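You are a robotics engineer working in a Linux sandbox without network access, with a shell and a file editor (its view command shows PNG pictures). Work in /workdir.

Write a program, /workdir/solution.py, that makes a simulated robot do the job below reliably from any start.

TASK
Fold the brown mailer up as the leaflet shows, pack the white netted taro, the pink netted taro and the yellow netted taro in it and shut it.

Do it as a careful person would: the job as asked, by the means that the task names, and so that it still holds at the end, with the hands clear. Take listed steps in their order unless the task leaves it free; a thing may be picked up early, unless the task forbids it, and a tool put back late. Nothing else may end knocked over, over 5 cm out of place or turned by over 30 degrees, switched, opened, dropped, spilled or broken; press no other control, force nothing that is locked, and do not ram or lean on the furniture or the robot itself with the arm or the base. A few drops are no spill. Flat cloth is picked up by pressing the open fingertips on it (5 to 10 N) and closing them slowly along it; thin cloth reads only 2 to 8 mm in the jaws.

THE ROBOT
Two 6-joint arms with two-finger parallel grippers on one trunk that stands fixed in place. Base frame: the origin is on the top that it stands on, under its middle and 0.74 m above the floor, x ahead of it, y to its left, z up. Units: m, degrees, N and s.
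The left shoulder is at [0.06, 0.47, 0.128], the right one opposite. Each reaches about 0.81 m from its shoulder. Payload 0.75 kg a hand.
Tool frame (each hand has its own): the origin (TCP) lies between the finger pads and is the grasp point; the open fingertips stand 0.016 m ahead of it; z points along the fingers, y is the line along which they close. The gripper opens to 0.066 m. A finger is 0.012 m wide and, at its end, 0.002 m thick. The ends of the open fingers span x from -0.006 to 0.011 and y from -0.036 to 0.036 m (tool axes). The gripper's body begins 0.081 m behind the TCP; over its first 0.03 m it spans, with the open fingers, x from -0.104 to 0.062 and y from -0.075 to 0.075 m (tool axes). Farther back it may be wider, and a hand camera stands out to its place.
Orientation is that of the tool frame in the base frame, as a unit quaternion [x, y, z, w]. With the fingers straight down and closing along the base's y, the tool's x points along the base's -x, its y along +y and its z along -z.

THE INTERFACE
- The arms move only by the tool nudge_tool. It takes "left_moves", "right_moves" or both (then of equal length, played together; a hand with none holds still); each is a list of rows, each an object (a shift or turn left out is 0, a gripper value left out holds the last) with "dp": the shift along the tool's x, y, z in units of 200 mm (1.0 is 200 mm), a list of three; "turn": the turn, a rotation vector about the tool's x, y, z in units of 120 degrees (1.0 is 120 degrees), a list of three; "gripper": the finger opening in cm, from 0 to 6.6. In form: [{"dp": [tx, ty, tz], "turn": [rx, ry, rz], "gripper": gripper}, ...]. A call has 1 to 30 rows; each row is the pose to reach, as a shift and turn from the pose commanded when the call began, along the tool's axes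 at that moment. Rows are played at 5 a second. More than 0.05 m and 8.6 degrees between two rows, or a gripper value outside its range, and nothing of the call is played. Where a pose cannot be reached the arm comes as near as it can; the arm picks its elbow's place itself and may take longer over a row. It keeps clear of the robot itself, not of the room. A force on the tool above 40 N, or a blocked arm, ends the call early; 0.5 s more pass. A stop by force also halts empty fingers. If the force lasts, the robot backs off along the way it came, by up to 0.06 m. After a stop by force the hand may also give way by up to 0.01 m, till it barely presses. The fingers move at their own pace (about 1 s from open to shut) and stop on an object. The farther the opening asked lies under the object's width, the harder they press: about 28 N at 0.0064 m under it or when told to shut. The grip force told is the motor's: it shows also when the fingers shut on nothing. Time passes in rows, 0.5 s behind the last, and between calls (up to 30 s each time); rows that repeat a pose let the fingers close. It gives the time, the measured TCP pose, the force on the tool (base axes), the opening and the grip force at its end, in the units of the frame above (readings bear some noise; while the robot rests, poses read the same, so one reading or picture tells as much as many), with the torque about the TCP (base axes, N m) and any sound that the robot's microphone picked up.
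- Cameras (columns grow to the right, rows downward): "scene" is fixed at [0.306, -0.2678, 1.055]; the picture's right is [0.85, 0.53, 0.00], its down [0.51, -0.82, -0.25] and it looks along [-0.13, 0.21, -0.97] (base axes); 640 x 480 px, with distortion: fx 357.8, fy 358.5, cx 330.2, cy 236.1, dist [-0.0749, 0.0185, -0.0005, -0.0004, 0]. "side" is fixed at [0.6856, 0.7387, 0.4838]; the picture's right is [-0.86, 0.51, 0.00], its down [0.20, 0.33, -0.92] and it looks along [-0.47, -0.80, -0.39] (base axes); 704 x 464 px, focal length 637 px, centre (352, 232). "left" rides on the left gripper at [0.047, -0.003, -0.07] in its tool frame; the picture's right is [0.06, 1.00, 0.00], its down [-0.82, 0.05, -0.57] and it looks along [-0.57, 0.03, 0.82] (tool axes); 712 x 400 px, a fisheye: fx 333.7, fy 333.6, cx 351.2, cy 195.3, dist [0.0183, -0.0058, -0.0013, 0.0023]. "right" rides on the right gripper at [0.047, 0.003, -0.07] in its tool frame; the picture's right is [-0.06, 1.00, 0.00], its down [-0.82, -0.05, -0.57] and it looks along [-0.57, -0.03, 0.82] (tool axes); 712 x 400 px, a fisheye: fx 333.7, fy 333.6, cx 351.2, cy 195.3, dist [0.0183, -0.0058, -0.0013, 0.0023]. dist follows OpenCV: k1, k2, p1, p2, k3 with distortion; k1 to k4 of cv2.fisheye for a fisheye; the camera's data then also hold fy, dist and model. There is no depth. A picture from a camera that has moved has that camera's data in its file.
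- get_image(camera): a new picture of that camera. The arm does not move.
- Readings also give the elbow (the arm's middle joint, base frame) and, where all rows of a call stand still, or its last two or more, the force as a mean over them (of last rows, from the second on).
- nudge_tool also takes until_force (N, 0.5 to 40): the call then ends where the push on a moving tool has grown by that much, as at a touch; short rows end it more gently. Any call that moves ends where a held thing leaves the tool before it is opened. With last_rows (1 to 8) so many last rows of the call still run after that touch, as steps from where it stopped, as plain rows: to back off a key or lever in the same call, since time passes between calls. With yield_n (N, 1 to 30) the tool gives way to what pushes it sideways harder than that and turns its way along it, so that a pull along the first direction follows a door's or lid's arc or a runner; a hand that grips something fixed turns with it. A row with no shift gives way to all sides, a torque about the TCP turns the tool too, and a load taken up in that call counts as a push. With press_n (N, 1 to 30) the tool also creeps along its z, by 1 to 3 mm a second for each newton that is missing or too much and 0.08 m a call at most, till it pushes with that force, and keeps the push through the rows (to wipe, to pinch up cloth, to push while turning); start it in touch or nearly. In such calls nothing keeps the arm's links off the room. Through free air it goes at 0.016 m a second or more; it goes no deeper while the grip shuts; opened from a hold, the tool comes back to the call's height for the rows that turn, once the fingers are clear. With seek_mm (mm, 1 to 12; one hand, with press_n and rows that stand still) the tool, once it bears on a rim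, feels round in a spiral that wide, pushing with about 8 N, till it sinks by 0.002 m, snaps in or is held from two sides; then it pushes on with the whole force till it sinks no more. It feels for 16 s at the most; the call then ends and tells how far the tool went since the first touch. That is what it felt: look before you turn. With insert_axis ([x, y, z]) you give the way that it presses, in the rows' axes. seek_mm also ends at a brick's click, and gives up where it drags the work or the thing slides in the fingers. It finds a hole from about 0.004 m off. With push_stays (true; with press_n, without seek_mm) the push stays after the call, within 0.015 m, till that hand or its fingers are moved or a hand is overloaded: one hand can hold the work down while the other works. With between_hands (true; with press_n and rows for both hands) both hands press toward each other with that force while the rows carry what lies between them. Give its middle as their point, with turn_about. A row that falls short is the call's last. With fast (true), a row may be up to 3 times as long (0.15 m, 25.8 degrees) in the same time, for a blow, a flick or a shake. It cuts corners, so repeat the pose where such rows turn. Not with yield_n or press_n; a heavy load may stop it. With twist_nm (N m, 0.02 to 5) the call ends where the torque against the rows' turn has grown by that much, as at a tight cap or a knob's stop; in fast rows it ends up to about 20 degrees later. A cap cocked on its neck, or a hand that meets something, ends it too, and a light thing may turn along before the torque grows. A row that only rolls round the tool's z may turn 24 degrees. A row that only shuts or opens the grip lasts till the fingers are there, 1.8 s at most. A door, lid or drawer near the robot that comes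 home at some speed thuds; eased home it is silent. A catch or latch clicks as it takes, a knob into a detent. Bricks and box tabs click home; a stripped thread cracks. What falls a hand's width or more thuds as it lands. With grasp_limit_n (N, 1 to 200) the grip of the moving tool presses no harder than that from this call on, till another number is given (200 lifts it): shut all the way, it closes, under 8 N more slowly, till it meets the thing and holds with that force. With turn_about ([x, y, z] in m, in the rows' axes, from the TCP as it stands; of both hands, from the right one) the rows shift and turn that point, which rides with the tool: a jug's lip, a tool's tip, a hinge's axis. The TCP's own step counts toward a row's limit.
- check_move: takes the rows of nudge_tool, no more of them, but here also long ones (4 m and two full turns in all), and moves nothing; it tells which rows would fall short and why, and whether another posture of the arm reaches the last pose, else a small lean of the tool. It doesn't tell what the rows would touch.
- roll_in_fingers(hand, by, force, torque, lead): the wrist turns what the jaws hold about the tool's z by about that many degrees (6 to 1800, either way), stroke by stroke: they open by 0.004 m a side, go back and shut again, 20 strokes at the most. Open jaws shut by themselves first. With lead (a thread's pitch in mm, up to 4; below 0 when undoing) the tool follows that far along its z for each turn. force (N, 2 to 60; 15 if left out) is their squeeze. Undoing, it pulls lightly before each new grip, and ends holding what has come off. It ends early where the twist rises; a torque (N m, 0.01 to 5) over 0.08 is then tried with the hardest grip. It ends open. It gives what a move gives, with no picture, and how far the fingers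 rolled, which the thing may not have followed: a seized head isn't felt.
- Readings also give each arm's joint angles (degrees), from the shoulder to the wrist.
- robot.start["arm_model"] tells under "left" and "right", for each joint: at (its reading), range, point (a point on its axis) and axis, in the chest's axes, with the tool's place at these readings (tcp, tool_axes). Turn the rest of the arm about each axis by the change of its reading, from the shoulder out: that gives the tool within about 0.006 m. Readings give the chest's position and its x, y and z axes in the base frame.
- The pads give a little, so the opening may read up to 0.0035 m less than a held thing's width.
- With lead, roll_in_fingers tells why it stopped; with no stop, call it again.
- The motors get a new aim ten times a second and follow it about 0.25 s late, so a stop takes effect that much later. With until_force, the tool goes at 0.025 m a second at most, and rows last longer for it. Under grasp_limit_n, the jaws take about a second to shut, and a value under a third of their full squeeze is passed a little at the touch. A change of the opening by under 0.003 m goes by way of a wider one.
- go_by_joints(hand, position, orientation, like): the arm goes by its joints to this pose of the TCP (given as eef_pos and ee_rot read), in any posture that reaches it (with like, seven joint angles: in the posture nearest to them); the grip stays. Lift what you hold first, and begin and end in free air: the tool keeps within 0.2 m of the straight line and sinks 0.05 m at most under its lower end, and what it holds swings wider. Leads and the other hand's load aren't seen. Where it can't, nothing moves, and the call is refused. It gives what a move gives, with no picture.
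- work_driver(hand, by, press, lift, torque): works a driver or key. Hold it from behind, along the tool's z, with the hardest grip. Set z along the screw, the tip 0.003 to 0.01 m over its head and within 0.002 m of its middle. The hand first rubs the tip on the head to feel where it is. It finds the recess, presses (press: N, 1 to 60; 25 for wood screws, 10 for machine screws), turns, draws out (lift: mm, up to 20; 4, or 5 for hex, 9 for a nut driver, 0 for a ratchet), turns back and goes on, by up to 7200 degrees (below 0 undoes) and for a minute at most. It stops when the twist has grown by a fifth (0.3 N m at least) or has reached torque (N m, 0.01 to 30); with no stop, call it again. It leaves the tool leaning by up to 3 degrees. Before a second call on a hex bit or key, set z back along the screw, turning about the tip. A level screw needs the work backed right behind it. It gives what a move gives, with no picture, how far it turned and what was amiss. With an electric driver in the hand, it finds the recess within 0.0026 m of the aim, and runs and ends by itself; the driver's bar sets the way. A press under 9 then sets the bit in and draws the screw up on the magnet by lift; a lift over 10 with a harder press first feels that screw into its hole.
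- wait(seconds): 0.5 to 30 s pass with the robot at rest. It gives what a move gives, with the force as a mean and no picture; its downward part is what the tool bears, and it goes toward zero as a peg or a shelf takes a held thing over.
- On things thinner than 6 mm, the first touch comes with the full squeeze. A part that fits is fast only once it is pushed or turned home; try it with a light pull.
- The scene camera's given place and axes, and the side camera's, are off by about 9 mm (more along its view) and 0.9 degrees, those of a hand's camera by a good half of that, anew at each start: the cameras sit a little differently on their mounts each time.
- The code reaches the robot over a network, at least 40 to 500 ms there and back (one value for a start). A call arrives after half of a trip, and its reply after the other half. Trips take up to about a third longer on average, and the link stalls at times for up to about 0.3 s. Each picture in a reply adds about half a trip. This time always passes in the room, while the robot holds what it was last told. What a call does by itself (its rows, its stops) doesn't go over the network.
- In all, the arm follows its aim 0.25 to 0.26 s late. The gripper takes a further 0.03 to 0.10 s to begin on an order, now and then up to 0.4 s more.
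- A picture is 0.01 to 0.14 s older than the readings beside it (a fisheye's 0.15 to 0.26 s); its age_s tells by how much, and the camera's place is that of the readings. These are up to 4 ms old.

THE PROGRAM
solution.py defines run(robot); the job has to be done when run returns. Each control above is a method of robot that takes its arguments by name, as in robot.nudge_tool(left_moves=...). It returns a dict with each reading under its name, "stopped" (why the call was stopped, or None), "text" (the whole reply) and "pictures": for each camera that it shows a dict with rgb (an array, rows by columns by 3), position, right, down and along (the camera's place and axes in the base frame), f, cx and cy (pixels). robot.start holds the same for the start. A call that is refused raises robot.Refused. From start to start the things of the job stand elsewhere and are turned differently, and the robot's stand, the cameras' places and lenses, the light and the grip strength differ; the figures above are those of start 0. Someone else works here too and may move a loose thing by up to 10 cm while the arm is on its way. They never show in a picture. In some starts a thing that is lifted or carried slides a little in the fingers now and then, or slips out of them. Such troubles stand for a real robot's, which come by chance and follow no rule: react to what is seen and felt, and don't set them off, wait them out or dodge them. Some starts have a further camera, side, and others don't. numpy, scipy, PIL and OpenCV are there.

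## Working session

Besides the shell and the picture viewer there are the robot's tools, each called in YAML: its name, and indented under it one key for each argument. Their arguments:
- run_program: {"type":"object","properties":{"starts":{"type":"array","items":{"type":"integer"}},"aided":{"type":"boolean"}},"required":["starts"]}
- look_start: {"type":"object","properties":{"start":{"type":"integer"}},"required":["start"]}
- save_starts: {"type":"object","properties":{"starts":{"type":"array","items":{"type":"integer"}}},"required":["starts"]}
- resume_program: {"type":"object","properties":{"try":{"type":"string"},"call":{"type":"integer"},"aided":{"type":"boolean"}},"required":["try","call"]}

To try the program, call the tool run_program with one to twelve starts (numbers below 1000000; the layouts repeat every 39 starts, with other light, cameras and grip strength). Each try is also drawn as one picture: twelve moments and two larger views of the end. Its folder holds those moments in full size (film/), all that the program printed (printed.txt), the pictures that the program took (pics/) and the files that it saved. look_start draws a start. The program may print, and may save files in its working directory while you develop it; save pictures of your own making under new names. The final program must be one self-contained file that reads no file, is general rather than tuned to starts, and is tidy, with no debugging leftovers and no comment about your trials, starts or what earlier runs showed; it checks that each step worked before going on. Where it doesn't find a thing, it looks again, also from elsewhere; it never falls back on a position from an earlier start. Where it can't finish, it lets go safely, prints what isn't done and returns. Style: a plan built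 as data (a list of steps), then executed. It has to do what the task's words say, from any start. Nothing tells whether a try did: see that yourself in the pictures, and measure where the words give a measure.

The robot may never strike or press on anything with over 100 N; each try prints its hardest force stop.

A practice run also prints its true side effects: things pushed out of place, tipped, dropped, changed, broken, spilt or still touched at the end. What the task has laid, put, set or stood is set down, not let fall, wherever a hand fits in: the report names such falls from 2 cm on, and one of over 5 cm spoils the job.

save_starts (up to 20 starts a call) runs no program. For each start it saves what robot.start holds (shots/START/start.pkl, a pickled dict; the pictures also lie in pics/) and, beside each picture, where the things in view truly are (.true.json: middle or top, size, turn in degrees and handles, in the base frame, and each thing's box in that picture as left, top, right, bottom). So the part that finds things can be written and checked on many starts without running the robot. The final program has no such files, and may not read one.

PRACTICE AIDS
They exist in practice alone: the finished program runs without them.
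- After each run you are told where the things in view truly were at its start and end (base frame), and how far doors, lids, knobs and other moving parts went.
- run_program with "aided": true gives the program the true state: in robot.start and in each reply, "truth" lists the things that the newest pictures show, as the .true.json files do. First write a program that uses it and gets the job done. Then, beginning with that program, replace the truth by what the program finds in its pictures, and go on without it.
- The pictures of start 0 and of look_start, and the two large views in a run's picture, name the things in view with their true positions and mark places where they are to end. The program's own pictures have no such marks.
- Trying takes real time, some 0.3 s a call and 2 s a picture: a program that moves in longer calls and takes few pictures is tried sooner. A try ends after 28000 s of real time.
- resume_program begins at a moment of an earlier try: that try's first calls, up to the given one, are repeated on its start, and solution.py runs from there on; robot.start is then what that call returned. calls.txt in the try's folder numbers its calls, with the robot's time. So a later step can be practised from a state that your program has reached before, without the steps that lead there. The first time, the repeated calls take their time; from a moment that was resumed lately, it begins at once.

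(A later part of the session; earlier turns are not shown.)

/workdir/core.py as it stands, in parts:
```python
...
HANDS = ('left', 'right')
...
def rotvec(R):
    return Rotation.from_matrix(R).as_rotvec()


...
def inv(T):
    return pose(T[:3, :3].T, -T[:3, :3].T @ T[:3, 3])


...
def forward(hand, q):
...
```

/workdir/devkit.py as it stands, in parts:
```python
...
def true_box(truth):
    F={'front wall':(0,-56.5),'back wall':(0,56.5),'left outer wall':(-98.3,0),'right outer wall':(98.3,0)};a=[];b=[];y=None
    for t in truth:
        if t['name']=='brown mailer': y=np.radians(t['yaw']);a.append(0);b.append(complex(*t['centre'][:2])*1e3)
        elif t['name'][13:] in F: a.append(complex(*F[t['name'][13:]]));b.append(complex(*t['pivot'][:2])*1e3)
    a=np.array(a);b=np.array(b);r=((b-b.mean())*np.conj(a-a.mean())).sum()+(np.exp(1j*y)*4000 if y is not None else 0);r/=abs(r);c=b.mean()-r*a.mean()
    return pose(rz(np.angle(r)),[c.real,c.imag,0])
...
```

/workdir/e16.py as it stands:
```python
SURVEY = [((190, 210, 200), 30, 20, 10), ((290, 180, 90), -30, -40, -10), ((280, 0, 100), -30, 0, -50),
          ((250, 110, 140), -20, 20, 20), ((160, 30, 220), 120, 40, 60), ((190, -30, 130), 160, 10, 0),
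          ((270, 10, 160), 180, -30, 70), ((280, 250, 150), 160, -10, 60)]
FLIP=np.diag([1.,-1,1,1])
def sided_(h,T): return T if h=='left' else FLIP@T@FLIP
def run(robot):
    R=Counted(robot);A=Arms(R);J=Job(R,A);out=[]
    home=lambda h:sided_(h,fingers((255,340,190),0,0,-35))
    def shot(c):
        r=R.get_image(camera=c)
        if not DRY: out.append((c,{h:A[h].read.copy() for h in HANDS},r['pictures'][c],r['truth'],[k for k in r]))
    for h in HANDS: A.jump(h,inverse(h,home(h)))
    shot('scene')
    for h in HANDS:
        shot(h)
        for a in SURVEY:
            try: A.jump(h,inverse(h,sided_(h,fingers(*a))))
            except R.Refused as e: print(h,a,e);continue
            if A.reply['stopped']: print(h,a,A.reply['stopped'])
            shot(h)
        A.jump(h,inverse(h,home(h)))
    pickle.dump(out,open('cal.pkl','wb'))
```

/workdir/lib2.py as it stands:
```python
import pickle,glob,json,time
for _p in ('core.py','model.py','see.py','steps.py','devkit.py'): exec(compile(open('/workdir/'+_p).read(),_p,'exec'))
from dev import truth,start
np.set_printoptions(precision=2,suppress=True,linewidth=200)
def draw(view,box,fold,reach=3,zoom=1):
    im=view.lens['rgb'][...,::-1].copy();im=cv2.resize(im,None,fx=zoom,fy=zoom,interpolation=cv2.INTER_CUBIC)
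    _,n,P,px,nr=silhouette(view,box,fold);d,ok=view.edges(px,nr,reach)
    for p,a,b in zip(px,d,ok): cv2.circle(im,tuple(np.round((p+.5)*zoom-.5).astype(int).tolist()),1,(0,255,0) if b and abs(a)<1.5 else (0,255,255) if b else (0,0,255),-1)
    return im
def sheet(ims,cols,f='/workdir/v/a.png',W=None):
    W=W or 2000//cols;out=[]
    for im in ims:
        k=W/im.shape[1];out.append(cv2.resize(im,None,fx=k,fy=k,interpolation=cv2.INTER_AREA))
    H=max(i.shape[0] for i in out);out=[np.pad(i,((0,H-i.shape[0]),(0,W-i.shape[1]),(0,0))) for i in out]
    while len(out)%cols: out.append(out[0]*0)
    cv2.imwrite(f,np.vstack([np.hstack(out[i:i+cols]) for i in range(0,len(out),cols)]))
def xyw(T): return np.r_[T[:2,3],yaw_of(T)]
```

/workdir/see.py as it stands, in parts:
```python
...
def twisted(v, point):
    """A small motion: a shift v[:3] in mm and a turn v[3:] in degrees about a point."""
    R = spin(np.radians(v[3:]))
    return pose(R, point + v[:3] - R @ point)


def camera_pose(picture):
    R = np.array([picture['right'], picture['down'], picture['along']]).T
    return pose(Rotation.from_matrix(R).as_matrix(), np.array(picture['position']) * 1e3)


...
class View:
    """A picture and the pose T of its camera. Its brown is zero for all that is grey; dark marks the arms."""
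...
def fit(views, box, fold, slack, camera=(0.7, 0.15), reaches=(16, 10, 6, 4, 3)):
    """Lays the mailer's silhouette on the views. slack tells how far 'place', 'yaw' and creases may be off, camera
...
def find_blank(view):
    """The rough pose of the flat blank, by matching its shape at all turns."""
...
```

```bash
cd /workdir; cat >> see.py <<'EOF'


def hand_camera(hand, read, picture, offset, mount):
    """The true pose of a hand's camera, for the offsets of the arm's joints and of the camera's mount."""
    mounted = inv(forward(hand, read)) @ camera_pose(picture)
    return forward(hand, read + offset) @ twisted(mount, mounted[:3, 3]) @ mounted


def calibrate(shots, blank):
    """From (hand, joints, picture) of the flat blank: each hand's joint and mount offsets, the blank's pose, and
    for each picture how far it disagrees with these."""
    spread = np.r_[np.tile([2] * 6 + [3] * 3 + [0.7] * 3, 2), 15, 15, 2]
    x, seen = np.zeros(len(spread)), {}

    def unpack(x):
        return ({h: (np.radians(x[12*i:12*i + 6]), x[12*i + 6:12*i + 12]) for i, h in enumerate(HANDS)},
                twisted(np.r_[x[24:26], 0, 0, 0, x[26]], blank[:3, 3]) @ blank)

    def misses(x):
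        offsets, B = unpack(x)
        for k, (measured, whiten) in seen.items():
            T, M = hand_camera(*shots[k], *offsets[shots[k][0]]), B @ measured
            yield whiten @ np.r_[(M - T)[:3, 3], np.degrees(rotvec(M[:3, :3] @ T[:3, :3].T))]
    for reaches in ((40, 28, 18, 10, 6, 4, 3), (10, 6, 4, 3)):
        for k, shot in enumerate(shots):
            offsets, B = unpack(x)
            view = View(shot[2], hand_camera(*shot, *offsets[shot[0]]))
            _, _, share, covariance = fit([view], B, {}, {}, (15, 3), reaches)
            if share > 0.55:
                noise = covariance[3:, 3:] + np.diag([0.5] * 3 + [0.15] * 3) ** 2
                seen[k] = inv(B) @ view.T, np.linalg.inv(np.linalg.cholesky(noise))
                x = optimize.least_squares(lambda x: np.concatenate([*misses(x), x / spread]), x,
                                           loss='soft_l1', f_scale=2.5, max_nfev=3).x
    return *unpack(x), {k: np.linalg.norm(miss) for k, miss in zip(seen, misses(x))}
EOF
cat > t2.py <<'EOF'
from lib2 import *
import sys
res={}
for f in sorted(glob.glob('runs/041_*/cal.pkl')):
    n=int(f.split('start')[1].split('/')[0]);D=pickle.load(open(f,'rb'));t=time.time()
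    v=View(D[0][2],camera_pose(D[0][2]));s,B=find_blank(v);B,_,sh,_=fit([v],B,{},dict(place=20,yaw=5),camera=(9,0.9),reaches=(6,4,3))
    shots=[(c,q[c],p) for c,q,p,tr,k in D[1:]];off,B2,m=calibrate(shots,B)
    T=true_box([t for t in {t['name']:t for d in D for t in d[3]}.values()])
    print(n,round(s,2),'blank err',xyw(B2)-xyw(T),len(m),np.round([m.get(k,-1) for k in range(len(shots))],1),round(time.time()-t))
    for h in HANDS: print('    ',np.degrees(off[h][0]),off[h][1])
    res[n]=(off,B2)
    if n==int(sys.argv[1]): sheet([draw(View(s[2],hand_camera(*s,*off[s[0]])),B2,{}) for s in shots[:9]],3)
pickle.dump(res,open('cal41.pkl','wb'));print(D[1][4])
EOF
OMP_NUM_THREADS=1 timeout 550 python t2.py 29
```

```text
13 0.78 blank err [ 2.25 -2.19  0.54] 18 [ 7.   2.4  4.   2.3  3.7  3.   4.4  4.4  6.  18.7 22.4 17.5 20.6 23.2 14.7 15.1 20.3 17.3] 24
     [ 1.14  0.1  -0.56 -3.03  0.56  4.46] [ 5.25 -3.36  1.62 -0.47  0.18  0.52]
     [-1.41 -1.18  0.45  1.35 -0.89  1.57] [ 0.83 -0.07 -0.79 -0.59 -0.37  1.47]
19 0.69 blank err [-5.64 -2.61 -0.59] 18 [ 6.1 17.6  5.2  5.6 14.1 18.2 20.  19.8 19.9  8.2  6.4  8.1  6.8  5.7  6.9 10.1 11.1 16.5] 21
     [-0.9   0.06 -0.12  1.93 -0.34 -1.  ] [-6.76  0.03  6.84  1.53  0.23 -0.21]
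     [ 1.28 -0.46  1.04 -2.14 -1.24  0.3 ] [ 0.36 -1.89 -0.5   0.39  0.18  1.69]
2 0.77 blank err [-0.23 -2.21 -1.56] 18 [14.8 13.2  8.5 13.9  6.6 14.  11.6 22.2 22.8 17.2 13.6  8.7 10.5  9.8 10.4 14.5  5.9  6.6] 20
     [-1.97 -0.61  1.93  0.07 -5.17 -0.15] [ 6.09  0.18 -0.21 -0.37 -0.77 -0.69]
     [-0.18 -1.06  0.86  0.02 -0.47 -0.41] [ 0.7   0.33 -0.17 -0.08  0.2  -0.61]
29 0.85 blank err [-1.8  -0.94  0.61] 18 [ 2.6  5.4  2.   1.3  3.3  1.5  3.5  3.2  5.5 10.   8.2  6.7 11.1 12.3  9.8 13.3 10.   3.8] 18
     [ 0.77 -0.23  0.18 -1.64  0.63  0.11] [ 0.99  5.3   2.9   0.27 -0.13 -0.25]
     [ 0.7   0.46  0.36 -0.25 -1.55 -0.75] [ 0.53  0.04  0.08  0.11 -0.27 -0.59]
30 0.79 blank err [ 3.1   2.12 -0.35] 18 [ 4.   3.2  3.4  2.9  4.5  3.5  4.7  4.8  4.6  7.7 18.2  9.4  9.6 13.9 18.9 28.8 16.8 18.7] 24
     [-0.57  0.28 -0.2   2.04 -0.89  1.19] [ 1.94  1.53  3.33 -0.48  0.08  0.06]
     [-1.53 -0.52 -0.09  0.1   0.97 -3.06] [ 6.13 -4.03 -6.15 -0.09 -1.97  0.71]
6 0.77 blank err [ 4.47 -0.31  0.38] 18 [3.2 3.3 1.6 2.7 1.2 4.4 3.4 4.3 3.1 2.1 2.9 2.8 2.1 2.  4.3 4.5 2.2 3. ] 38
     [-0.27  0.08  0.05  1.31 -0.89  1.89] [ 1.23  1.16 -1.47  0.33  0.2   0.17]
     [ 1.61  0.26  0.13 -3.16 -3.14 -1.5 ] [ 1.05  7.71 -2.26  0.13 -0.32 -0.43]
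7 0.66 blank err [0.29 1.96 0.35] 18 [ 2.   2.9  1.9  2.2  2.1  3.8  2.8  3.7  1.7  9.8  5.5  8.4 14.1  5.8  9.  10.4 17.2 13.3] 19
     [ 0.28  0.38 -0.49  1.6   2.01 -2.98] [ 0.54  7.22 -4.83 -0.23 -0.15 -0.59]
     [ 0.01  0.35  0.01 -2.38 -0.47 -1.58] [ 0.4  -0.17  0.01 -0.02  1.14 -1.23]
['stopped', 'text', 'taken', 'truth', 'pictures']
```

View /workdir/v/a.png

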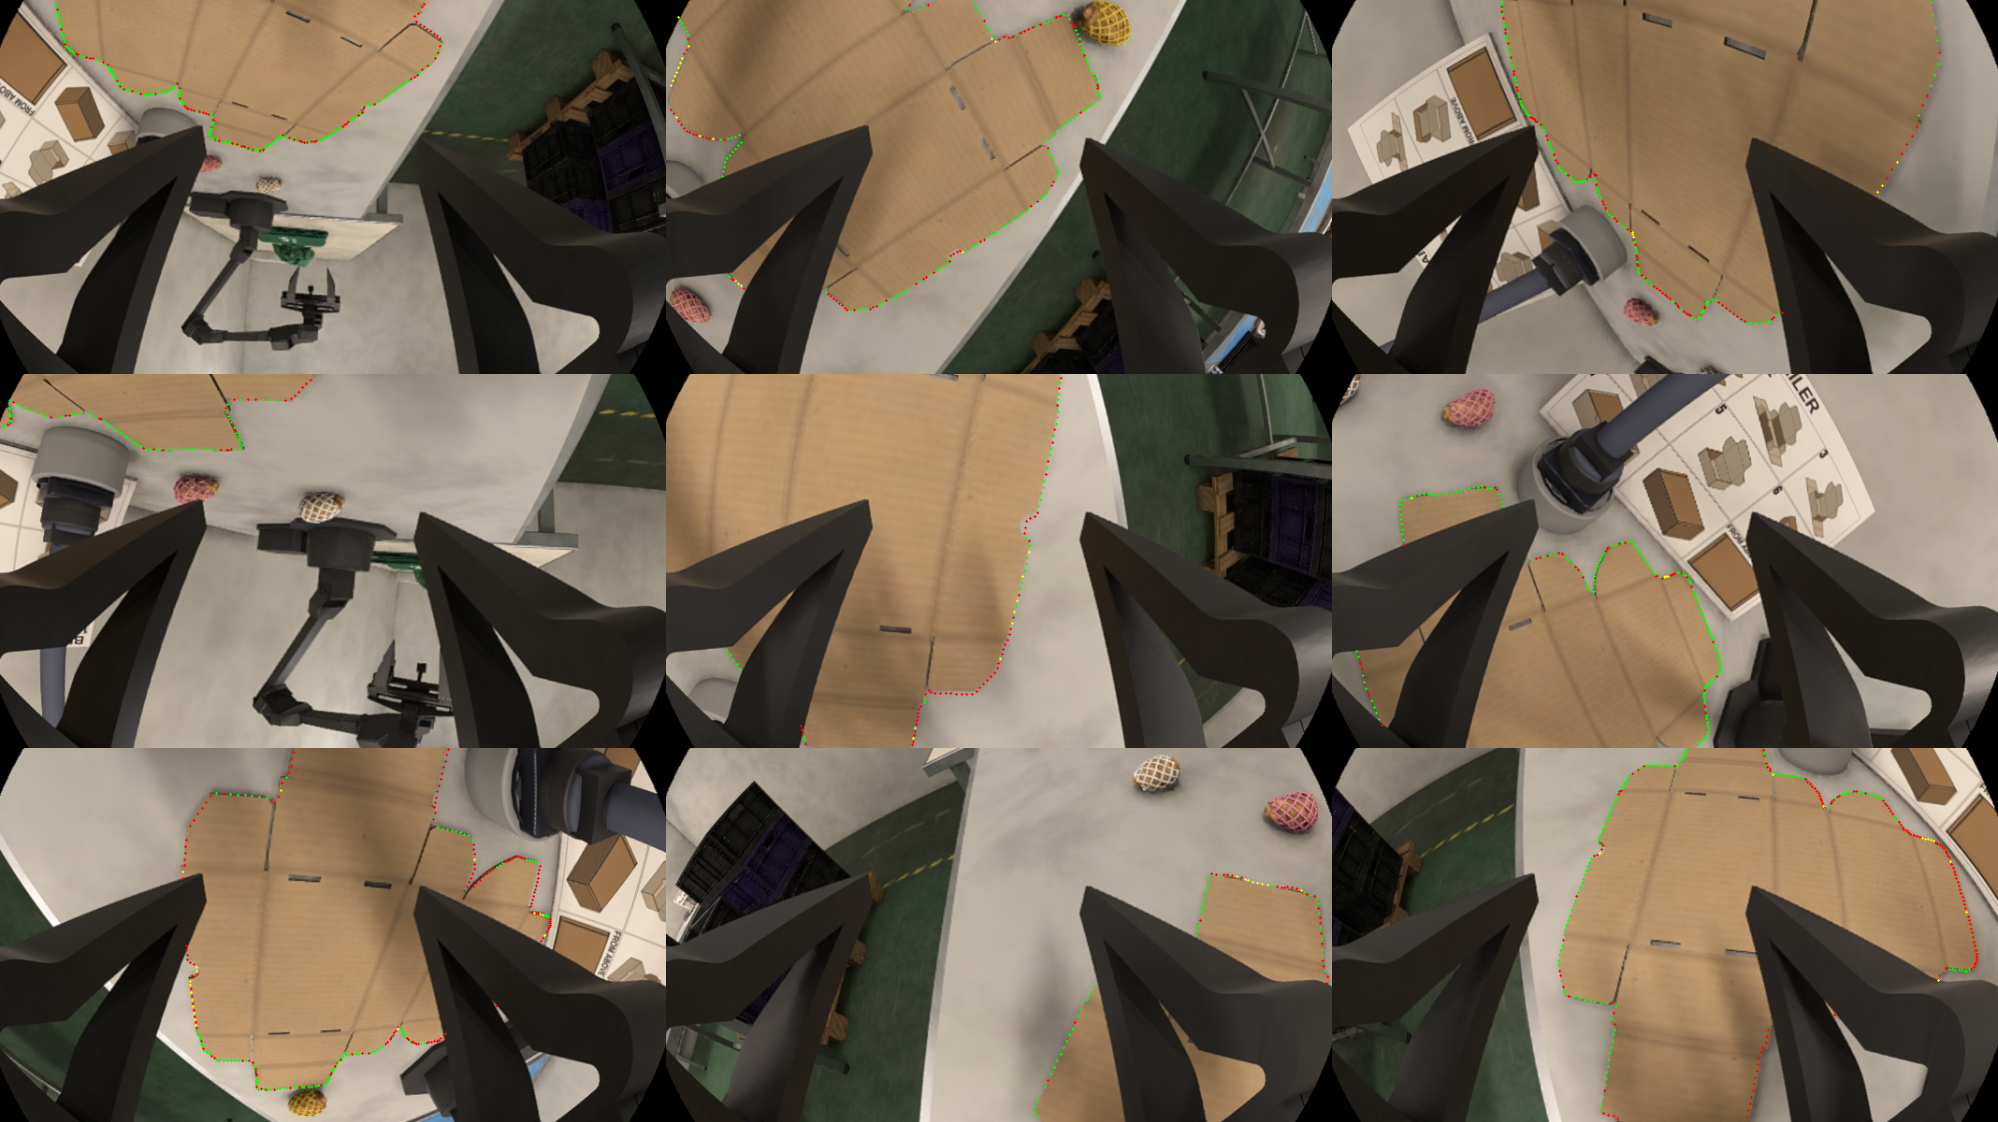

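```bash
cd /workdir; ls; wc -l core.py model.py see.py steps.py devkit.py lib2.py t2.py e16.py; cat core.py
```

```text
cal1.py
cal41.pkl
core.py
des.py
dev.py
devkit.py
dry.py
e1.py
e10.py
e11.py
e12.py
e13.py
e14.py
e15.py
e16.py
e2.py
e3.py
e4.py
e5.py
e6.py
e7.py
e8.py
e9.py
f.txt
fing.py
fing2.py
fit0.pkl
fit0.py
fr1.py
g1.py
geo0.py
kin0.py
lib0.py
lib1.py
lib2.py
mk.py
mo.py
model.py
mos.py
pics
runs
see.py
shots
solution.py
start0
steps.py
steps_v1.py
t1.py
t2.py
v
  331 core.py
   39 model.py
  199 see.py
  257 steps.py
   62 devkit.py
   17 lib2.py
   13 t2.py
   22 e16.py
  940 total
import re

import cv2
import numpy as np
from scipy import ndimage, optimize
from scipy.spatial.transform import Rotation

# ---------------------------------------------------------------- geometry (mm, 4x4 poses)

HANDS = ('left', 'right')
SIDE = {'left': 1, 'right': -1}
OTHER = {'left': 'right', 'right': 'left'}


class Failed(Exception):
    """A step did not work."""


def sind(a):
    return np.sin(np.radians(a))


def cosd(a):
    return np.cos(np.radians(a))


def rx(a):
    c, s = np.cos(a), np.sin(a)
    return np.array([[1, 0, 0], [0, c, -s], [0, s, c]])


def ry(a):
    c, s = np.cos(a), np.sin(a)
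    return np.array([[c, 0, s], [0, 1, 0], [-s, 0, c]])


def rz(a):
    c, s = np.cos(a), np.sin(a)
    return np.array([[c, -s, 0], [s, c, 0], [0, 0, 1]])


def spin(v):
    return cv2.Rodrigues(np.asarray(v, float).reshape(3, 1))[0]


def rotvec(R):
    return Rotation.from_matrix(R).as_rotvec()


def pose(R=np.eye(3), p=(0, 0, 0)):
    T = np.eye(4)
    T[:3, :3], T[:3, 3] = R, p
    return T


def inv(T):
    return pose(T[:3, :3].T, -T[:3, :3].T @ T[:3, 3])


def apply(T, points):
    return np.asarray(points, float) @ T[:3, :3].T + T[:3, 3]


def about(point, axis, degrees):
    """The turn about a line."""
    R = spin(np.radians(degrees) * np.asarray(axis, float))
    return pose(R, point - R @ np.asarray(point, float))


def shift(x, y, z):
    return pose(p=(x, y, z))


def flat(x, y, yaw):
    return pose(rz(np.radians(yaw)), (x, y, 0))


def yaw_of(T):
    return np.degrees(np.arctan2(T[1, 0], T[0, 0]))


def wrap(degrees, period=360):
    return (degrees + period / 2) % period - period / 2


# ---------------------------------------------------------------- the arms

UPPER_ARM, FOREARM, HAND = np.array([59.55, 0, 300]), 300., 199.7
TOOL = np.array([[0, 0, 1], [0, 1, 0], [-1, 0, 0.]])
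LIMITS = np.radians([[-175, 175], [-104, 70], [-88, 88], [-175, 175], [-105, 126], [-175, 175]])
OPEN = 66.


def shoulder(hand):
    return np.array([60, 470 * SIDE[hand], 128.])


def forward(hand, q):
    R = rz(q[0]) @ ry(q[1])
    elbow = shoulder(hand) + R @ UPPER_ARM
    R = R @ ry(q[2])
    wrist = elbow + R[:, 0] * FOREARM
    R = R @ rx(q[3]) @ ry(q[4]) @ rx(q[5]) @ TOOL
    return pose(R, wrist + R[:, 2] * HAND)


def inverse(hand, T, near=None):
    """The joint angles for a tool pose, or None where it is out of reach."""
    w = T[:3, 3] - T[:3, 2] * HAND - shoulder(hand)
    d, upper = np.linalg.norm(w), np.linalg.norm(UPPER_ARM)
    if not 60 < d < upper + FOREARM - 1:
        return None
    waist, rise = np.arctan2(w[1], w[0]), np.arctan2(w[2], np.hypot(w[0], w[1]))
    b = np.arctan2(UPPER_ARM[2], UPPER_ARM[0]) - rise - np.arccos((upper**2 + d*d - FOREARM**2) / (2*upper*d))
    c = -rise + np.arccos((FOREARM**2 + d*d - upper**2) / (2*FOREARM*d))
    M = (rz(waist) @ ry(c)).T @ T[:3, :3] @ TOOL.T
    pitch, roll, twist = np.arccos(np.clip(M[0, 0], -1, 1)), np.arctan2(M[1, 0], -M[2, 0]), np.arctan2(M[0, 1], M[0, 2])
    ways = [np.array([waist, b, c - b, roll, pitch, twist]),
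            np.array([waist, b, c - b, roll + np.pi, -pitch, twist + np.pi])]
    if near is None:
        return ways[0]
    for q in ways:
        q[3::2] += 2*np.pi * np.round((near[3::2] - q[3::2]) / (2*np.pi))
    return min(ways, key=lambda q: np.abs(q - near).sum())


def joints(hand, reply):
    """The motors' angles in a reply, refined by the more finely read tool position."""
    q = np.radians(np.array(reply[hand + '_joint angles'], float)[[0, 1, 3, 4, 5, 6]])
    q[2] -= np.pi / 2
    if hand == 'left':
        q[[0, 3, 5]] *= -1
    p = forward(hand, q)[:3, 3]
    J = np.array([(forward(hand, q + 1e-5 * e)[:3, 3] - p) / 1e-5 for e in np.eye(6)]).T
    miss = np.array(reply[hand + '_eef_pos']) * 1e3 - p
    return q + J.T @ np.linalg.solve(J @ J.T + 3600 * np.eye(3), miss)


def rows(T, grip, waypoints, step, turn):
    """Short, even steps through waypoints, each a pose or (pose or None, opening)."""
    out = []
    for w in waypoints:
        W, goal = w if isinstance(w, tuple) else (w, grip)
        W = T if W is None else W
        rv, d = rotvec(T[:3, :3].T @ W[:3, :3]), W[:3, 3] - T[:3, 3]
        n = max(1, int(np.ceil(max(np.linalg.norm(d) / step, np.degrees(np.linalg.norm(rv)) / turn) - 1e-6)))
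        out += [(pose(T[:3, :3] @ spin(rv * i / n), T[:3, 3] + d * i / n), grip + (goal - grip) * i / n)
                for i in range(1, n + 1)]
        T, grip = W, goal
    return out


class Arm:
    """One arm: its calibration, its aim, and a model of the play that friction leaves in its joints."""

    def __init__(self, hand, reply):
        self.hand = hand
        self.offset = np.zeros(6)       # true angle minus read angle
        self.sag = np.zeros(6)          # read angle minus commanded angle, without friction
        self.way = np.zeros(6)          # side of its play on which each joint lies, -1 to 1
        self.read = joints(hand, reply)
        self.grip = min(OPEN, reply[hand + '_opening'] * 1e3)
        self.pressing = False
        self.halt()

    def halt(self):
        """The command is now the measured pose."""
        self.sent = self.read.copy()
        self.aim = self.true()

    def true(self):
        return forward(self.hand, self.read + self.offset)

    def play(self, q):
        outward = forward(self.hand, q)[:2, 2] @ (np.cos(q[0]), np.sin(q[0]))
        elbow = (ry(q[1]) @ UPPER_ARM)[0]
        return 0.92 * np.radians([0.3, max(0.3, 0.48 + 0.0016 * elbow), 0.43 + 0.2 * outward, 0.22, 0.08, 0.33])

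    def commands(self, path):
        """For true poses, the joint commands that lead there and the sides of the play that they take up."""
        out, way, sent = [], self.way.copy(), self.sent
        at = inverse(self.hand, self.aim, self.read) - self.offset if self.pressing else self.read.copy()
        for T, grip in path:
            q = inverse(self.hand, T, at + self.offset)
            if q is None:
                raise Failed(f'the {self.hand} arm cannot reach {np.round(T[:3, 3])}')
            q = q - self.offset
            moves = np.abs(q - at) > np.radians(0.07)
            way = np.where(moves, np.sign(q - at), way)
            at = np.where(moves, q, at)
            sent = np.where(moves, q - self.sag + self.play(q) * way, sent)
            if (sent < LIMITS[:, 0]).any() or (sent > LIMITS[:, 1]).any():
                raise Failed(f'the {self.hand} arm meets a joint limit {np.round(np.degrees(sent))}')
            out.append((T, grip, sent, way))
        return out

    def table(self, plan):
        """The commands as rows for the robot."""
        back = inv(forward(self.hand, self.sent))
        steps = [(back @ forward(self.hand, sent), grip) for _, grip, sent, _ in plan]
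        return [{'dp': (D[:3, 3] / 200).tolist(), 'turn': (np.degrees(rotvec(D[:3, :3])) / 120).tolist(),
                 'gripper': float(np.clip(grip / 10, 0, 6.6))} for D, grip in steps]

    def observe(self, reply, learn):
        before, self.read = self.read, joints(self.hand, reply)
        if learn and not self.pressing:
            lag, play = self.read - self.sent, self.play(self.read)
            moved = np.abs(self.read - before) > np.radians(0.1)
            self.sag = np.where(moved, lag + play * self.way, np.clip(self.sag, lag - play, lag + play))


class Arms:
    """Moves the hands along true poses."""

    def __init__(self, robot):
        self.robot, self.reply = robot, robot.start
        self.arm = {h: Arm(h, robot.start) for h in HANDS}

    def __getitem__(self, hand):
        return self.arm[hand]

    def force(self, hand):
        return np.array(self.reply[hand + '_ft_force'])

    def opening(self, hand):
        return self.reply[hand + '_opening'] * 1e3

    def move(self, waypoints, step=30, turn=5.5, rest=0, carrying=False, **options):
        """waypoints: for each hand a list of poses or of (pose, opening). Returns why it was stopped, or None."""
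        paths = {h: rows(self[h].aim, self[h].grip, w, step, turn) for h, w in waypoints.items()}
        n = max(map(len, paths.values())) + rest
        paths = {h: p + p[-1:] * (n - len(p)) for h, p in paths.items()}
        for h, p in paths.items():
            self[h].commands(p)
        first = 0
        while first < n:
            plans, moves = {h: self[h].commands(p[first:first + 30]) for h, p in paths.items()}, {}
            for h, plan in plans.items():
                moves[h + '_moves'] = self[h].table(plan)
            self.reply = self.robot.nudge_tool(**moves, **options)
            stopped = self.reply['stopped'] or next((k for k in self.reply if 'out of reach' in k), None)
            for h, plan in plans.items():
                self[h].aim, self[h].grip, self[h].sent, self[h].way = plan[-1]
            for h in HANDS:
                self[h].observe(self.reply, h in plans and not stopped)
                if stopped:
                    self[h].halt()
            if stopped and (carrying or 'left the tool' not in stopped):
                return stopped
            row = re.search(r'row (\d+)', stopped or '')
            first += min(int(row[1]), max(1, n - first - 1)) if row else 30
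        return None

    def go(self, waypoints, **options):
        stopped = self.move(waypoints, **options)
        if stopped:
            raise Failed('a move was stopped: ' + stopped)

    def allows(self, hand, poses):
        """Whether the arm can go through these poses without meeting a limit or the robot itself."""
        arm = self[hand]
        try:
            plan = arm.commands(rows(arm.aim, arm.grip, poses, 60, 15))
            return 'short' not in self.robot.check_move(**{hand + '_moves': arm.table(plan[-30:])})['text']
        except (Failed, self.robot.Refused):
            return False

    def settle(self, *hands, within=0.8):
        for _ in range(3):
            off = [h for h in hands if np.linalg.norm(self[h].true()[:3, 3] - self[h].aim[:3, 3]) > within]
            if not off:
                return
            self.go({h: [self[h].aim] for h in off})

    def postures(self, hand, poses):
        """The postures at the first pose from which the arm can follow all the poses, as (margin, joints)."""
        first, out = inverse(hand, poses[0]), []
        if first is None:
            return out
        for start in (first, first * (1, 1, 1, 1, -1, 1) - np.pi * np.sign(first) * (0, 0, 0, 1, 0, 1)):
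            q, margin = start, np.pi
            for T, _ in rows(poses[0], 0, poses, 20, 4):
                before, q = q, inverse(hand, T, q)
                if q is None:
                    return out
                margin = min(margin, (q - LIMITS[:, 0]).min(), (LIMITS[:, 1] - q).min(), 0.6 - np.abs(q - before).max())
            out.append((np.degrees(margin), start))
        return out

    def enter(self, hand, poses):
        """Goes to the first of the poses, which lies in free air, in a posture that suits them all."""
        arm = self[hand]
        ways = self.postures(hand, [arm.aim] + poses)
        if any(margin > 6 and np.abs(q - arm.read).max() < 1 for margin, q in ways):
            return self.go({hand: poses[:1]}, step=32, turn=6)
        margin, q = max(self.postures(hand, poses), key=lambda way: way[0], default=(0, None))
        if margin < 3:
            raise Failed(f'the {hand} arm cannot follow the move from {np.round(poses[0][:3, 3])}')
        self.jump(hand, q)

    def jump(self, hand, q):
        """Goes through free air by the joints; this also sets the command exactly."""
        arm, T = self[hand], forward(hand, q)
        q = q - arm.offset
        M, like = forward(hand, q), q.copy()
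        if hand == 'left':
            like[[0, 3, 5]] *= -1
        like = np.insert(np.degrees(like) + (0, 0, 90, 0, 0, 0), 2, 0)
        self.reply = self.robot.go_by_joints(hand=hand, position=(M[:3, 3] / 1e3).tolist(), like=like.tolist(),
                                             orientation=Rotation.from_matrix(M[:3, :3]).as_quat().tolist())
        arm.way, arm.sent, arm.aim = np.sign(q - arm.read), q, T
        arm.observe(self.reply, not self.reply['stopped'])
        if self.reply['stopped']:
            arm.halt()


DOWN = np.array([[0, 1, 0], [1, 0, 0], [0, 0, -1.]])
MIRROR = np.diag([-1., 1, 1, 1])


def fingers(point, heading, tilt=0, swing=0, across=0, edge=2.7):
    """The tool pose with a fingertip at a point. The fingers close along the heading and point down, tilted toward
    the heading and swung toward the tool's x; across and edge place the point along the tool's y and x."""
    R = rz(np.radians(heading)) @ DOWN @ rx(-np.radians(tilt)) @ ry(np.radians(swing))
    return pose(R, np.asarray(point, float) - R @ (edge, across, 16))


def mirrored(T, side):
    """A tool pose laid out for the mailer's right side, for either side."""
    return T if side > 0 else MIRROR @ T @ np.diag([1., -1, 1, 1])
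```

```bash
cd /workdir; cat model.py see.py
```

```text
# ---------------------------------------------------------------- the mailer
# Its frame has u toward the left arm, v toward the lid and z up. Panels are laid out on the flat blank.

def both(half):
    return half + [(-u, v) for u, v in half[::-1]]


def sided(name, parent, hinge, outline):
    """A panel and its mirror image."""
    return {(name, s): (parent if isinstance(parent, str) else (parent[0], s), (hinge * s, 0, 1.5), (0, -s, 0),
                        [(u * s, v) for u, v in outline][::s]) for s in (1, -1)}


EAR = [(95, 59), (144, 59), (148, 63), (148, 100.5), (123, 115.5), (95, 117.5)]
PANELS = {      # name: parent, a point of the crease, its axis, outline (anticlockwise)
    'floor': (None, None, None, both([(98.3, -56.5), (98.3, 56.5)])),
    'front': ('floor', (0, -56.5, 1.5), (-1, 0, 0), both([(7, -112), (10, -119), (95, -119), (95, -56.5)])),
    'back': ('floor', (0, 56.5, 1.5), (1, 0, 0), both([(95, 56.5), (95, 119.7)])),
    'lid': ('back', (0, 119.7, 1.5), (1, 0, 0), both([(87, 119.7), (87, 230)])),
    'tuck': ('lid', (0, 230, 1.5), (1, 0, 0), both([(82, 230), (82, 267), (79.3, 277), (72, 284.3), (62, 287)])),
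    **sided('front ear', 'front', 95, [(u, -v) for u, v in EAR[::-1]]),
    **sided('back ear', 'back', 95, EAR),
    **sided('wing', 'lid', 87, [(87, 122), (100, 125.5), (112, 132), (122, 141), (132, 153), (141.5, 167), (141.5, 205),
                                (89, 224), (87, 224)]),
    **sided('outer', 'floor', 98.3, [(98.3, -57.2), (161.2, -57.2), (161.2, 57.2), (98.3, 57.2)]),
    **sided('top', ('outer',), 161.2, [(161.2, -55), (168.2, -53.4), (168.2, 53.4), (161.2, 55)]),
    **sided('inner', ('top',), 168.2, [(168.2, -53.4), (229.5, -50.3), (229.5, -38), (232, -37), (232, -19), (229.5, -18),
                                       (229.5, 18), (232, 19), (232, 37), (229.5, 38), (229.5, 50.3), (168.2, 53.4)]),
}


def panel_poses(fold):
    """For the angles of the creases, what takes each panel from the flat blank to its place."""
    out = {}
    for name, (parent, point, axis, _) in PANELS.items():
        out[name] = out[parent] @ about(point, axis, fold.get(name, 0)) if parent else np.eye(4)
    return out


# ---------------------------------------------------------------- pictures

def twisted(v, point):
    """A small motion: a shift v[:3] in mm and a turn v[3:] in degrees about a point."""
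    R = spin(np.radians(v[3:]))
    return pose(R, point + v[:3] - R @ point)


def camera_pose(picture):
    R = np.array([picture['right'], picture['down'], picture['along']]).T
    return pose(Rotation.from_matrix(R).as_matrix(), np.array(picture['position']) * 1e3)


def sample(image, px, outside=0, order=1):
    return ndimage.map_coordinates(image, [px[..., 1], px[..., 0]], order=order, cval=outside)


class View:
    """A picture and the pose T of its camera. Its brown is zero for all that is grey; dark marks the arms."""

    def __init__(self, picture, T):
        self.lens, self.T = picture, T
        self.rgb = cv2.GaussianBlur(picture['rgb'].astype(np.float32), (0, 0), 0.7) + 1
        red, green, blue = self.rgb.transpose(2, 0, 1)
        grey = (np.abs(red / blue - 1.05) < 0.3) & (green < 1.15 * red) & (green > np.percentile(green, 55)) & (red < 250)
        white = np.median(self.rgb[grey], 0) if grey.sum() > 500 else np.full(3, 150, np.float32)
        self.rgb /= white
        self.brown = self.rgb[..., 0] - self.rgb[..., 2]
        dark = (self.rgb.max(2) < 0.55) & (np.ptp(self.rgb, axis=2) < 0.07)
        self.dark = cv2.morphologyEx(dark.astype(np.uint8), cv2.MORPH_OPEN, np.ones((5, 5), np.uint8))

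    def project(self, points):
        x, y, z = np.moveaxis(apply(inv(self.T), points), -1, 0)
        k = self.lens.get('dist', [0] * 5)
        if self.lens.get('model') == 'fisheye':
            r = np.hypot(x, y) + 1e-9
            t = np.arctan2(r, z)
            t2 = np.minimum(t * t, 1.7)
            scale = t * (1 + t2 * (k[0] + t2 * (k[1] + t2 * (k[2] + t2 * k[3])))) / r
            a, b = x * scale, y * scale
        else:
            a, b = x / np.maximum(z, 1), y / np.maximum(z, 1)
            r2 = np.minimum(a * a + b * b, 2)
            scale = 1 + r2 * (k[0] + r2 * (k[1] + r2 * k[4]))
            a, b = (a * scale + 2 * k[2] * a * b + k[3] * (r2 + 2 * a * a),
                    b * scale + 2 * k[3] * a * b + k[2] * (r2 + 2 * b * b))
        return np.stack([self.lens['cx'] + self.lens['f'] * a,
                         self.lens['cy'] + self.lens.get('fy', self.lens['f']) * b], -1)

    def from_above(self, image, xs, ys, z=0, outside=0):
        """An image of this view, resampled on a level grid (rows along x)."""
        x, y = np.meshgrid(xs, ys, indexing='ij')
        return sample(image, self.project(np.stack([x, y, np.full(x.shape, z)], -1)), outside)

    def edges(self, px, normal, reach, image=None):
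        """How far along the normals the card ends, in pixels, and where such an end is seen."""
        image = self.brown if image is None else image
        k = np.arange(-reach - 3, reach + 3.1, 0.5)
        lines = px[:, None] + k[:, None] * normal[:, None]
        v, rows_ = sample(image, lines, np.nan), np.arange(len(px))
        drop = np.nan_to_num(v[:, 4:-8] - v[:, 8:-4])
        ends = (v[:, 12:] < 0.5 * v[:, :-12]) & (drop > 0.06)
        j = np.argmax(drop * ends * np.exp(-0.5 * (k[6:-6] / reach) ** 2), 1).clip(1, drop.shape[1] - 2)
        before, peak, after = drop[rows_, j - 1], drop[rows_, j], drop[rows_, j + 1]
        found = ends[rows_, j] & (peak >= before) & (peak >= after)
        return k[j + 6] + 0.25 * (before - after) / np.minimum(before - 2 * peak + after, -1e-6) * found, found


def outline_samples(step=5):
    owner, points, tangents = [], [], []
    for i, (_, _, _, outline) in enumerate(PANELS.values()):
        for a, b in zip(np.array(outline, float), np.roll(outline, -1, 0)):
            n = int(np.ceil(np.linalg.norm(b - a) / step))
            owner += [i] * n
            points += [(*(a + (b - a) * k / n), 0) for k in range(n)]
            tangents += [(*(b - a) / n, 0)] * n
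    return np.array(owner), np.array(points), np.array(tangents)


OWNER, POINTS, TANGENTS = outline_samples()


def carried_by(crease):
    """Which of the outline samples turn with a crease."""
    def hangs(name):
        return name is not None and (name == crease or hangs(PANELS[name][0]))
    return np.array([hangs(name) for name in PANELS])[OWNER]


def silhouette(view, box, fold):
    """The mailer's mask in a view, and samples of its rim: their numbers, places, pixels and outward normals."""
    M = box @ np.array(list(panel_poses(fold).values()))[OWNER]
    faces = np.array([np.einsum('nij,nj->ni', M[:, :3, :3], POINTS + (0, 0, z)) + M[:, :3, 3] for z in (0, 3)])
    mask, corners = np.zeros(view.brown.shape, np.uint8), view.project(faces)
    for i in range(len(PANELS)):
        for face in corners[:, OWNER == i]:
            cv2.fillPoly(mask, [np.round(face.clip(-3000, 3000) * 16).astype(np.int32)], 1, shift=4)
    half = np.einsum('nij,nj->ni', M[:, :3, :3], TANGENTS) / 2
    px = view.project(faces + half)
    along = px[1] - corners[1]
    length = np.linalg.norm(along, axis=1) + 1e-9
    number = np.tile(np.arange(len(OWNER)), 2)
    normal = np.concatenate([along[:, ::-1] * (s, -s) / length[:, None] for s in (1, -1)])
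    face = ((px[1] - px[0])[number] * normal).sum(1) > 0
    px, place = px[face.astype(int), number], (faces + half)[face.astype(int), number]
    rim = (length[number] > 0.25) & (sample(mask, px + 1.7 * normal, 1, 0) == 0) & (sample(mask, px + 4 * normal, 1, 0) == 0)
    rim &= sample(view.dark, px - 3 * normal, 1, 0) == 0
    return mask, number[rim], place[rim], px[rim], normal[rim]


def fit(views, box, fold, slack, camera=(0.7, 0.15), reaches=(16, 10, 6, 4, 3)):
    """Lays the mailer's silhouette on the views. slack tells how far 'place', 'yaw' and creases may be off, camera
    how far each view's pose (mm, degrees). Returns box, fold, the share of the rim that was seen where it belongs,
    and the covariance of the unknowns: box, creases, cameras."""
    fold, creases = dict(fold), [name for name in slack if name in PANELS]
    carried = [carried_by(name) for name in creases]
    spread = np.r_[[slack.get('place', 1e-3)] * 2, slack.get('yaw', 1e-3), [slack[name] for name in creases],
                   np.repeat(camera * len(views), 3)]
    total, degree = np.zeros(len(spread)), np.pi / 180
    for reach in np.repeat(reaches, 2):
        poses, J, miss, found = panel_poses(fold), [], [], []
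        for k, view in enumerate(views):
            _, number, place, px, normal = silhouette(view, box, fold)
            pull = np.stack([((view.project(place + 0.1 * e) - px) * normal).sum(1) / 0.1 for e in np.eye(3)], 1)
            rows_ = np.zeros((len(px), len(spread)))
            rows_[:, :2], rows_[:, 2] = pull[:, :2], np.cross(place - box[:3, 3], pull)[:, 2] * degree
            for i, name in enumerate(creases):
                T, (_, point, axis, _) = box @ poses[name], PANELS[name]
                rows_[:, 3 + i] = np.cross(place - apply(T, point), pull) @ T[:3, :3] @ axis * degree * carried[i][number]
            first = 3 + len(creases) + 6 * k
            rows_[:, first:first + 6] = -np.c_[pull, np.cross(place - view.T[:3, 3], pull) * degree]
            offset, seen = view.edges(px, normal, reach)
            J, miss, found = J + [rows_], miss + [offset], found + [seen]
        J, miss, found = np.concatenate(J), np.concatenate(miss), np.concatenate(found)
        scale, step = max(0.7, reach / 4), np.zeros(len(spread))
        for _ in range(4):
            weight = 0.4 * found / (scale**2 + (miss - J @ step) ** 2)
            covariance = np.linalg.inv(J.T @ (J * weight[:, None]) + np.diag(spread**-2.))
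            step = covariance @ (J.T @ (weight * miss) - total / spread**2)
        total += step
        box = twisted(np.r_[step[:2], 0, 0, 0, step[2]], box[:3, 3]) @ box
        for name, change in zip(creases, step[3:]):
            fold[name] = fold.get(name, 0) + change
        for view, change in zip(views, step[3 + len(creases):].reshape(-1, 6)):
            view.T = twisted(change, view.T[:3, 3]) @ view.T
    share = (found & (np.abs(miss - J @ step) < 1.5)).sum() / max(len(miss), 80)
    return box, fold, share, covariance


def find_blank(view):
    """The rough pose of the flat blank, by matching its shape at all turns."""
    xs, ys = np.arange(-300, 800, 6.), np.arange(-660, 660, 6.)
    card = (view.from_above(view.brown, xs, ys) > 0.2) * 2. - 1
    card[view.from_above(view.dark, xs, ys) > 0] = 0
    best = (-np.inf, None)
    for yaw in range(0, 360, 4):
        shape = np.zeros((111, 111), np.float32)
        for _, _, _, outline in PANELS.values():
            cells = np.array(outline) @ rz(np.radians(yaw))[:2, :2].T / 6 + 55
            cv2.fillPoly(shape, [np.round(cells[:, ::-1]).astype(np.int32)], 1)
        _, score, _, (j, i) = cv2.minMaxLoc(cv2.matchTemplate(card.astype(np.float32), shape, cv2.TM_CCORR))
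        best = max(best, (score / shape.sum(), flat(xs[i + 55], ys[j + 55], yaw)), key=lambda b: b[0])
    return best


def hand_camera(hand, read, picture, offset, mount):
    """The true pose of a hand's camera, for the offsets of the arm's joints and of the camera's mount."""
    mounted = inv(forward(hand, read)) @ camera_pose(picture)
    return forward(hand, read + offset) @ twisted(mount, mounted[:3, 3]) @ mounted


def calibrate(shots, blank):
    """From (hand, joints, picture) of the flat blank: each hand's joint and mount offsets, the blank's pose, and
    for each picture how far it disagrees with these."""
    spread = np.r_[np.tile([2] * 6 + [3] * 3 + [0.7] * 3, 2), 15, 15, 2]
    x, seen = np.zeros(len(spread)), {}

    def unpack(x):
        return ({h: (np.radians(x[12*i:12*i + 6]), x[12*i + 6:12*i + 12]) for i, h in enumerate(HANDS)},
                twisted(np.r_[x[24:26], 0, 0, 0, x[26]], blank[:3, 3]) @ blank)

    def misses(x):
        offsets, B = unpack(x)
        for k, (measured, whiten) in seen.items():
            T, M = hand_camera(*shots[k], *offsets[shots[k][0]]), B @ measured
            yield whiten @ np.r_[(M - T)[:3, 3], np.degrees(rotvec(M[:3, :3] @ T[:3, :3].T))]
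    for reaches in ((40, 28, 18, 10, 6, 4, 3), (10, 6, 4, 3)):
        for k, shot in enumerate(shots):
            offsets, B = unpack(x)
            view = View(shot[2], hand_camera(*shot, *offsets[shot[0]]))
            _, _, share, covariance = fit([view], B, {}, {}, (15, 3), reaches)
            if share > 0.55:
                noise = covariance[3:, 3:] + np.diag([0.5] * 3 + [0.15] * 3) ** 2
                seen[k] = inv(B) @ view.T, np.linalg.inv(np.linalg.cholesky(noise))
                x = optimize.least_squares(lambda x: np.concatenate([*misses(x), x / spread]), x,
                                           loss='soft_l1', f_scale=2.5, max_nfev=3).x
    return *unpack(x), {k: np.linalg.norm(miss) for k, miss in zip(seen, misses(x))}
```

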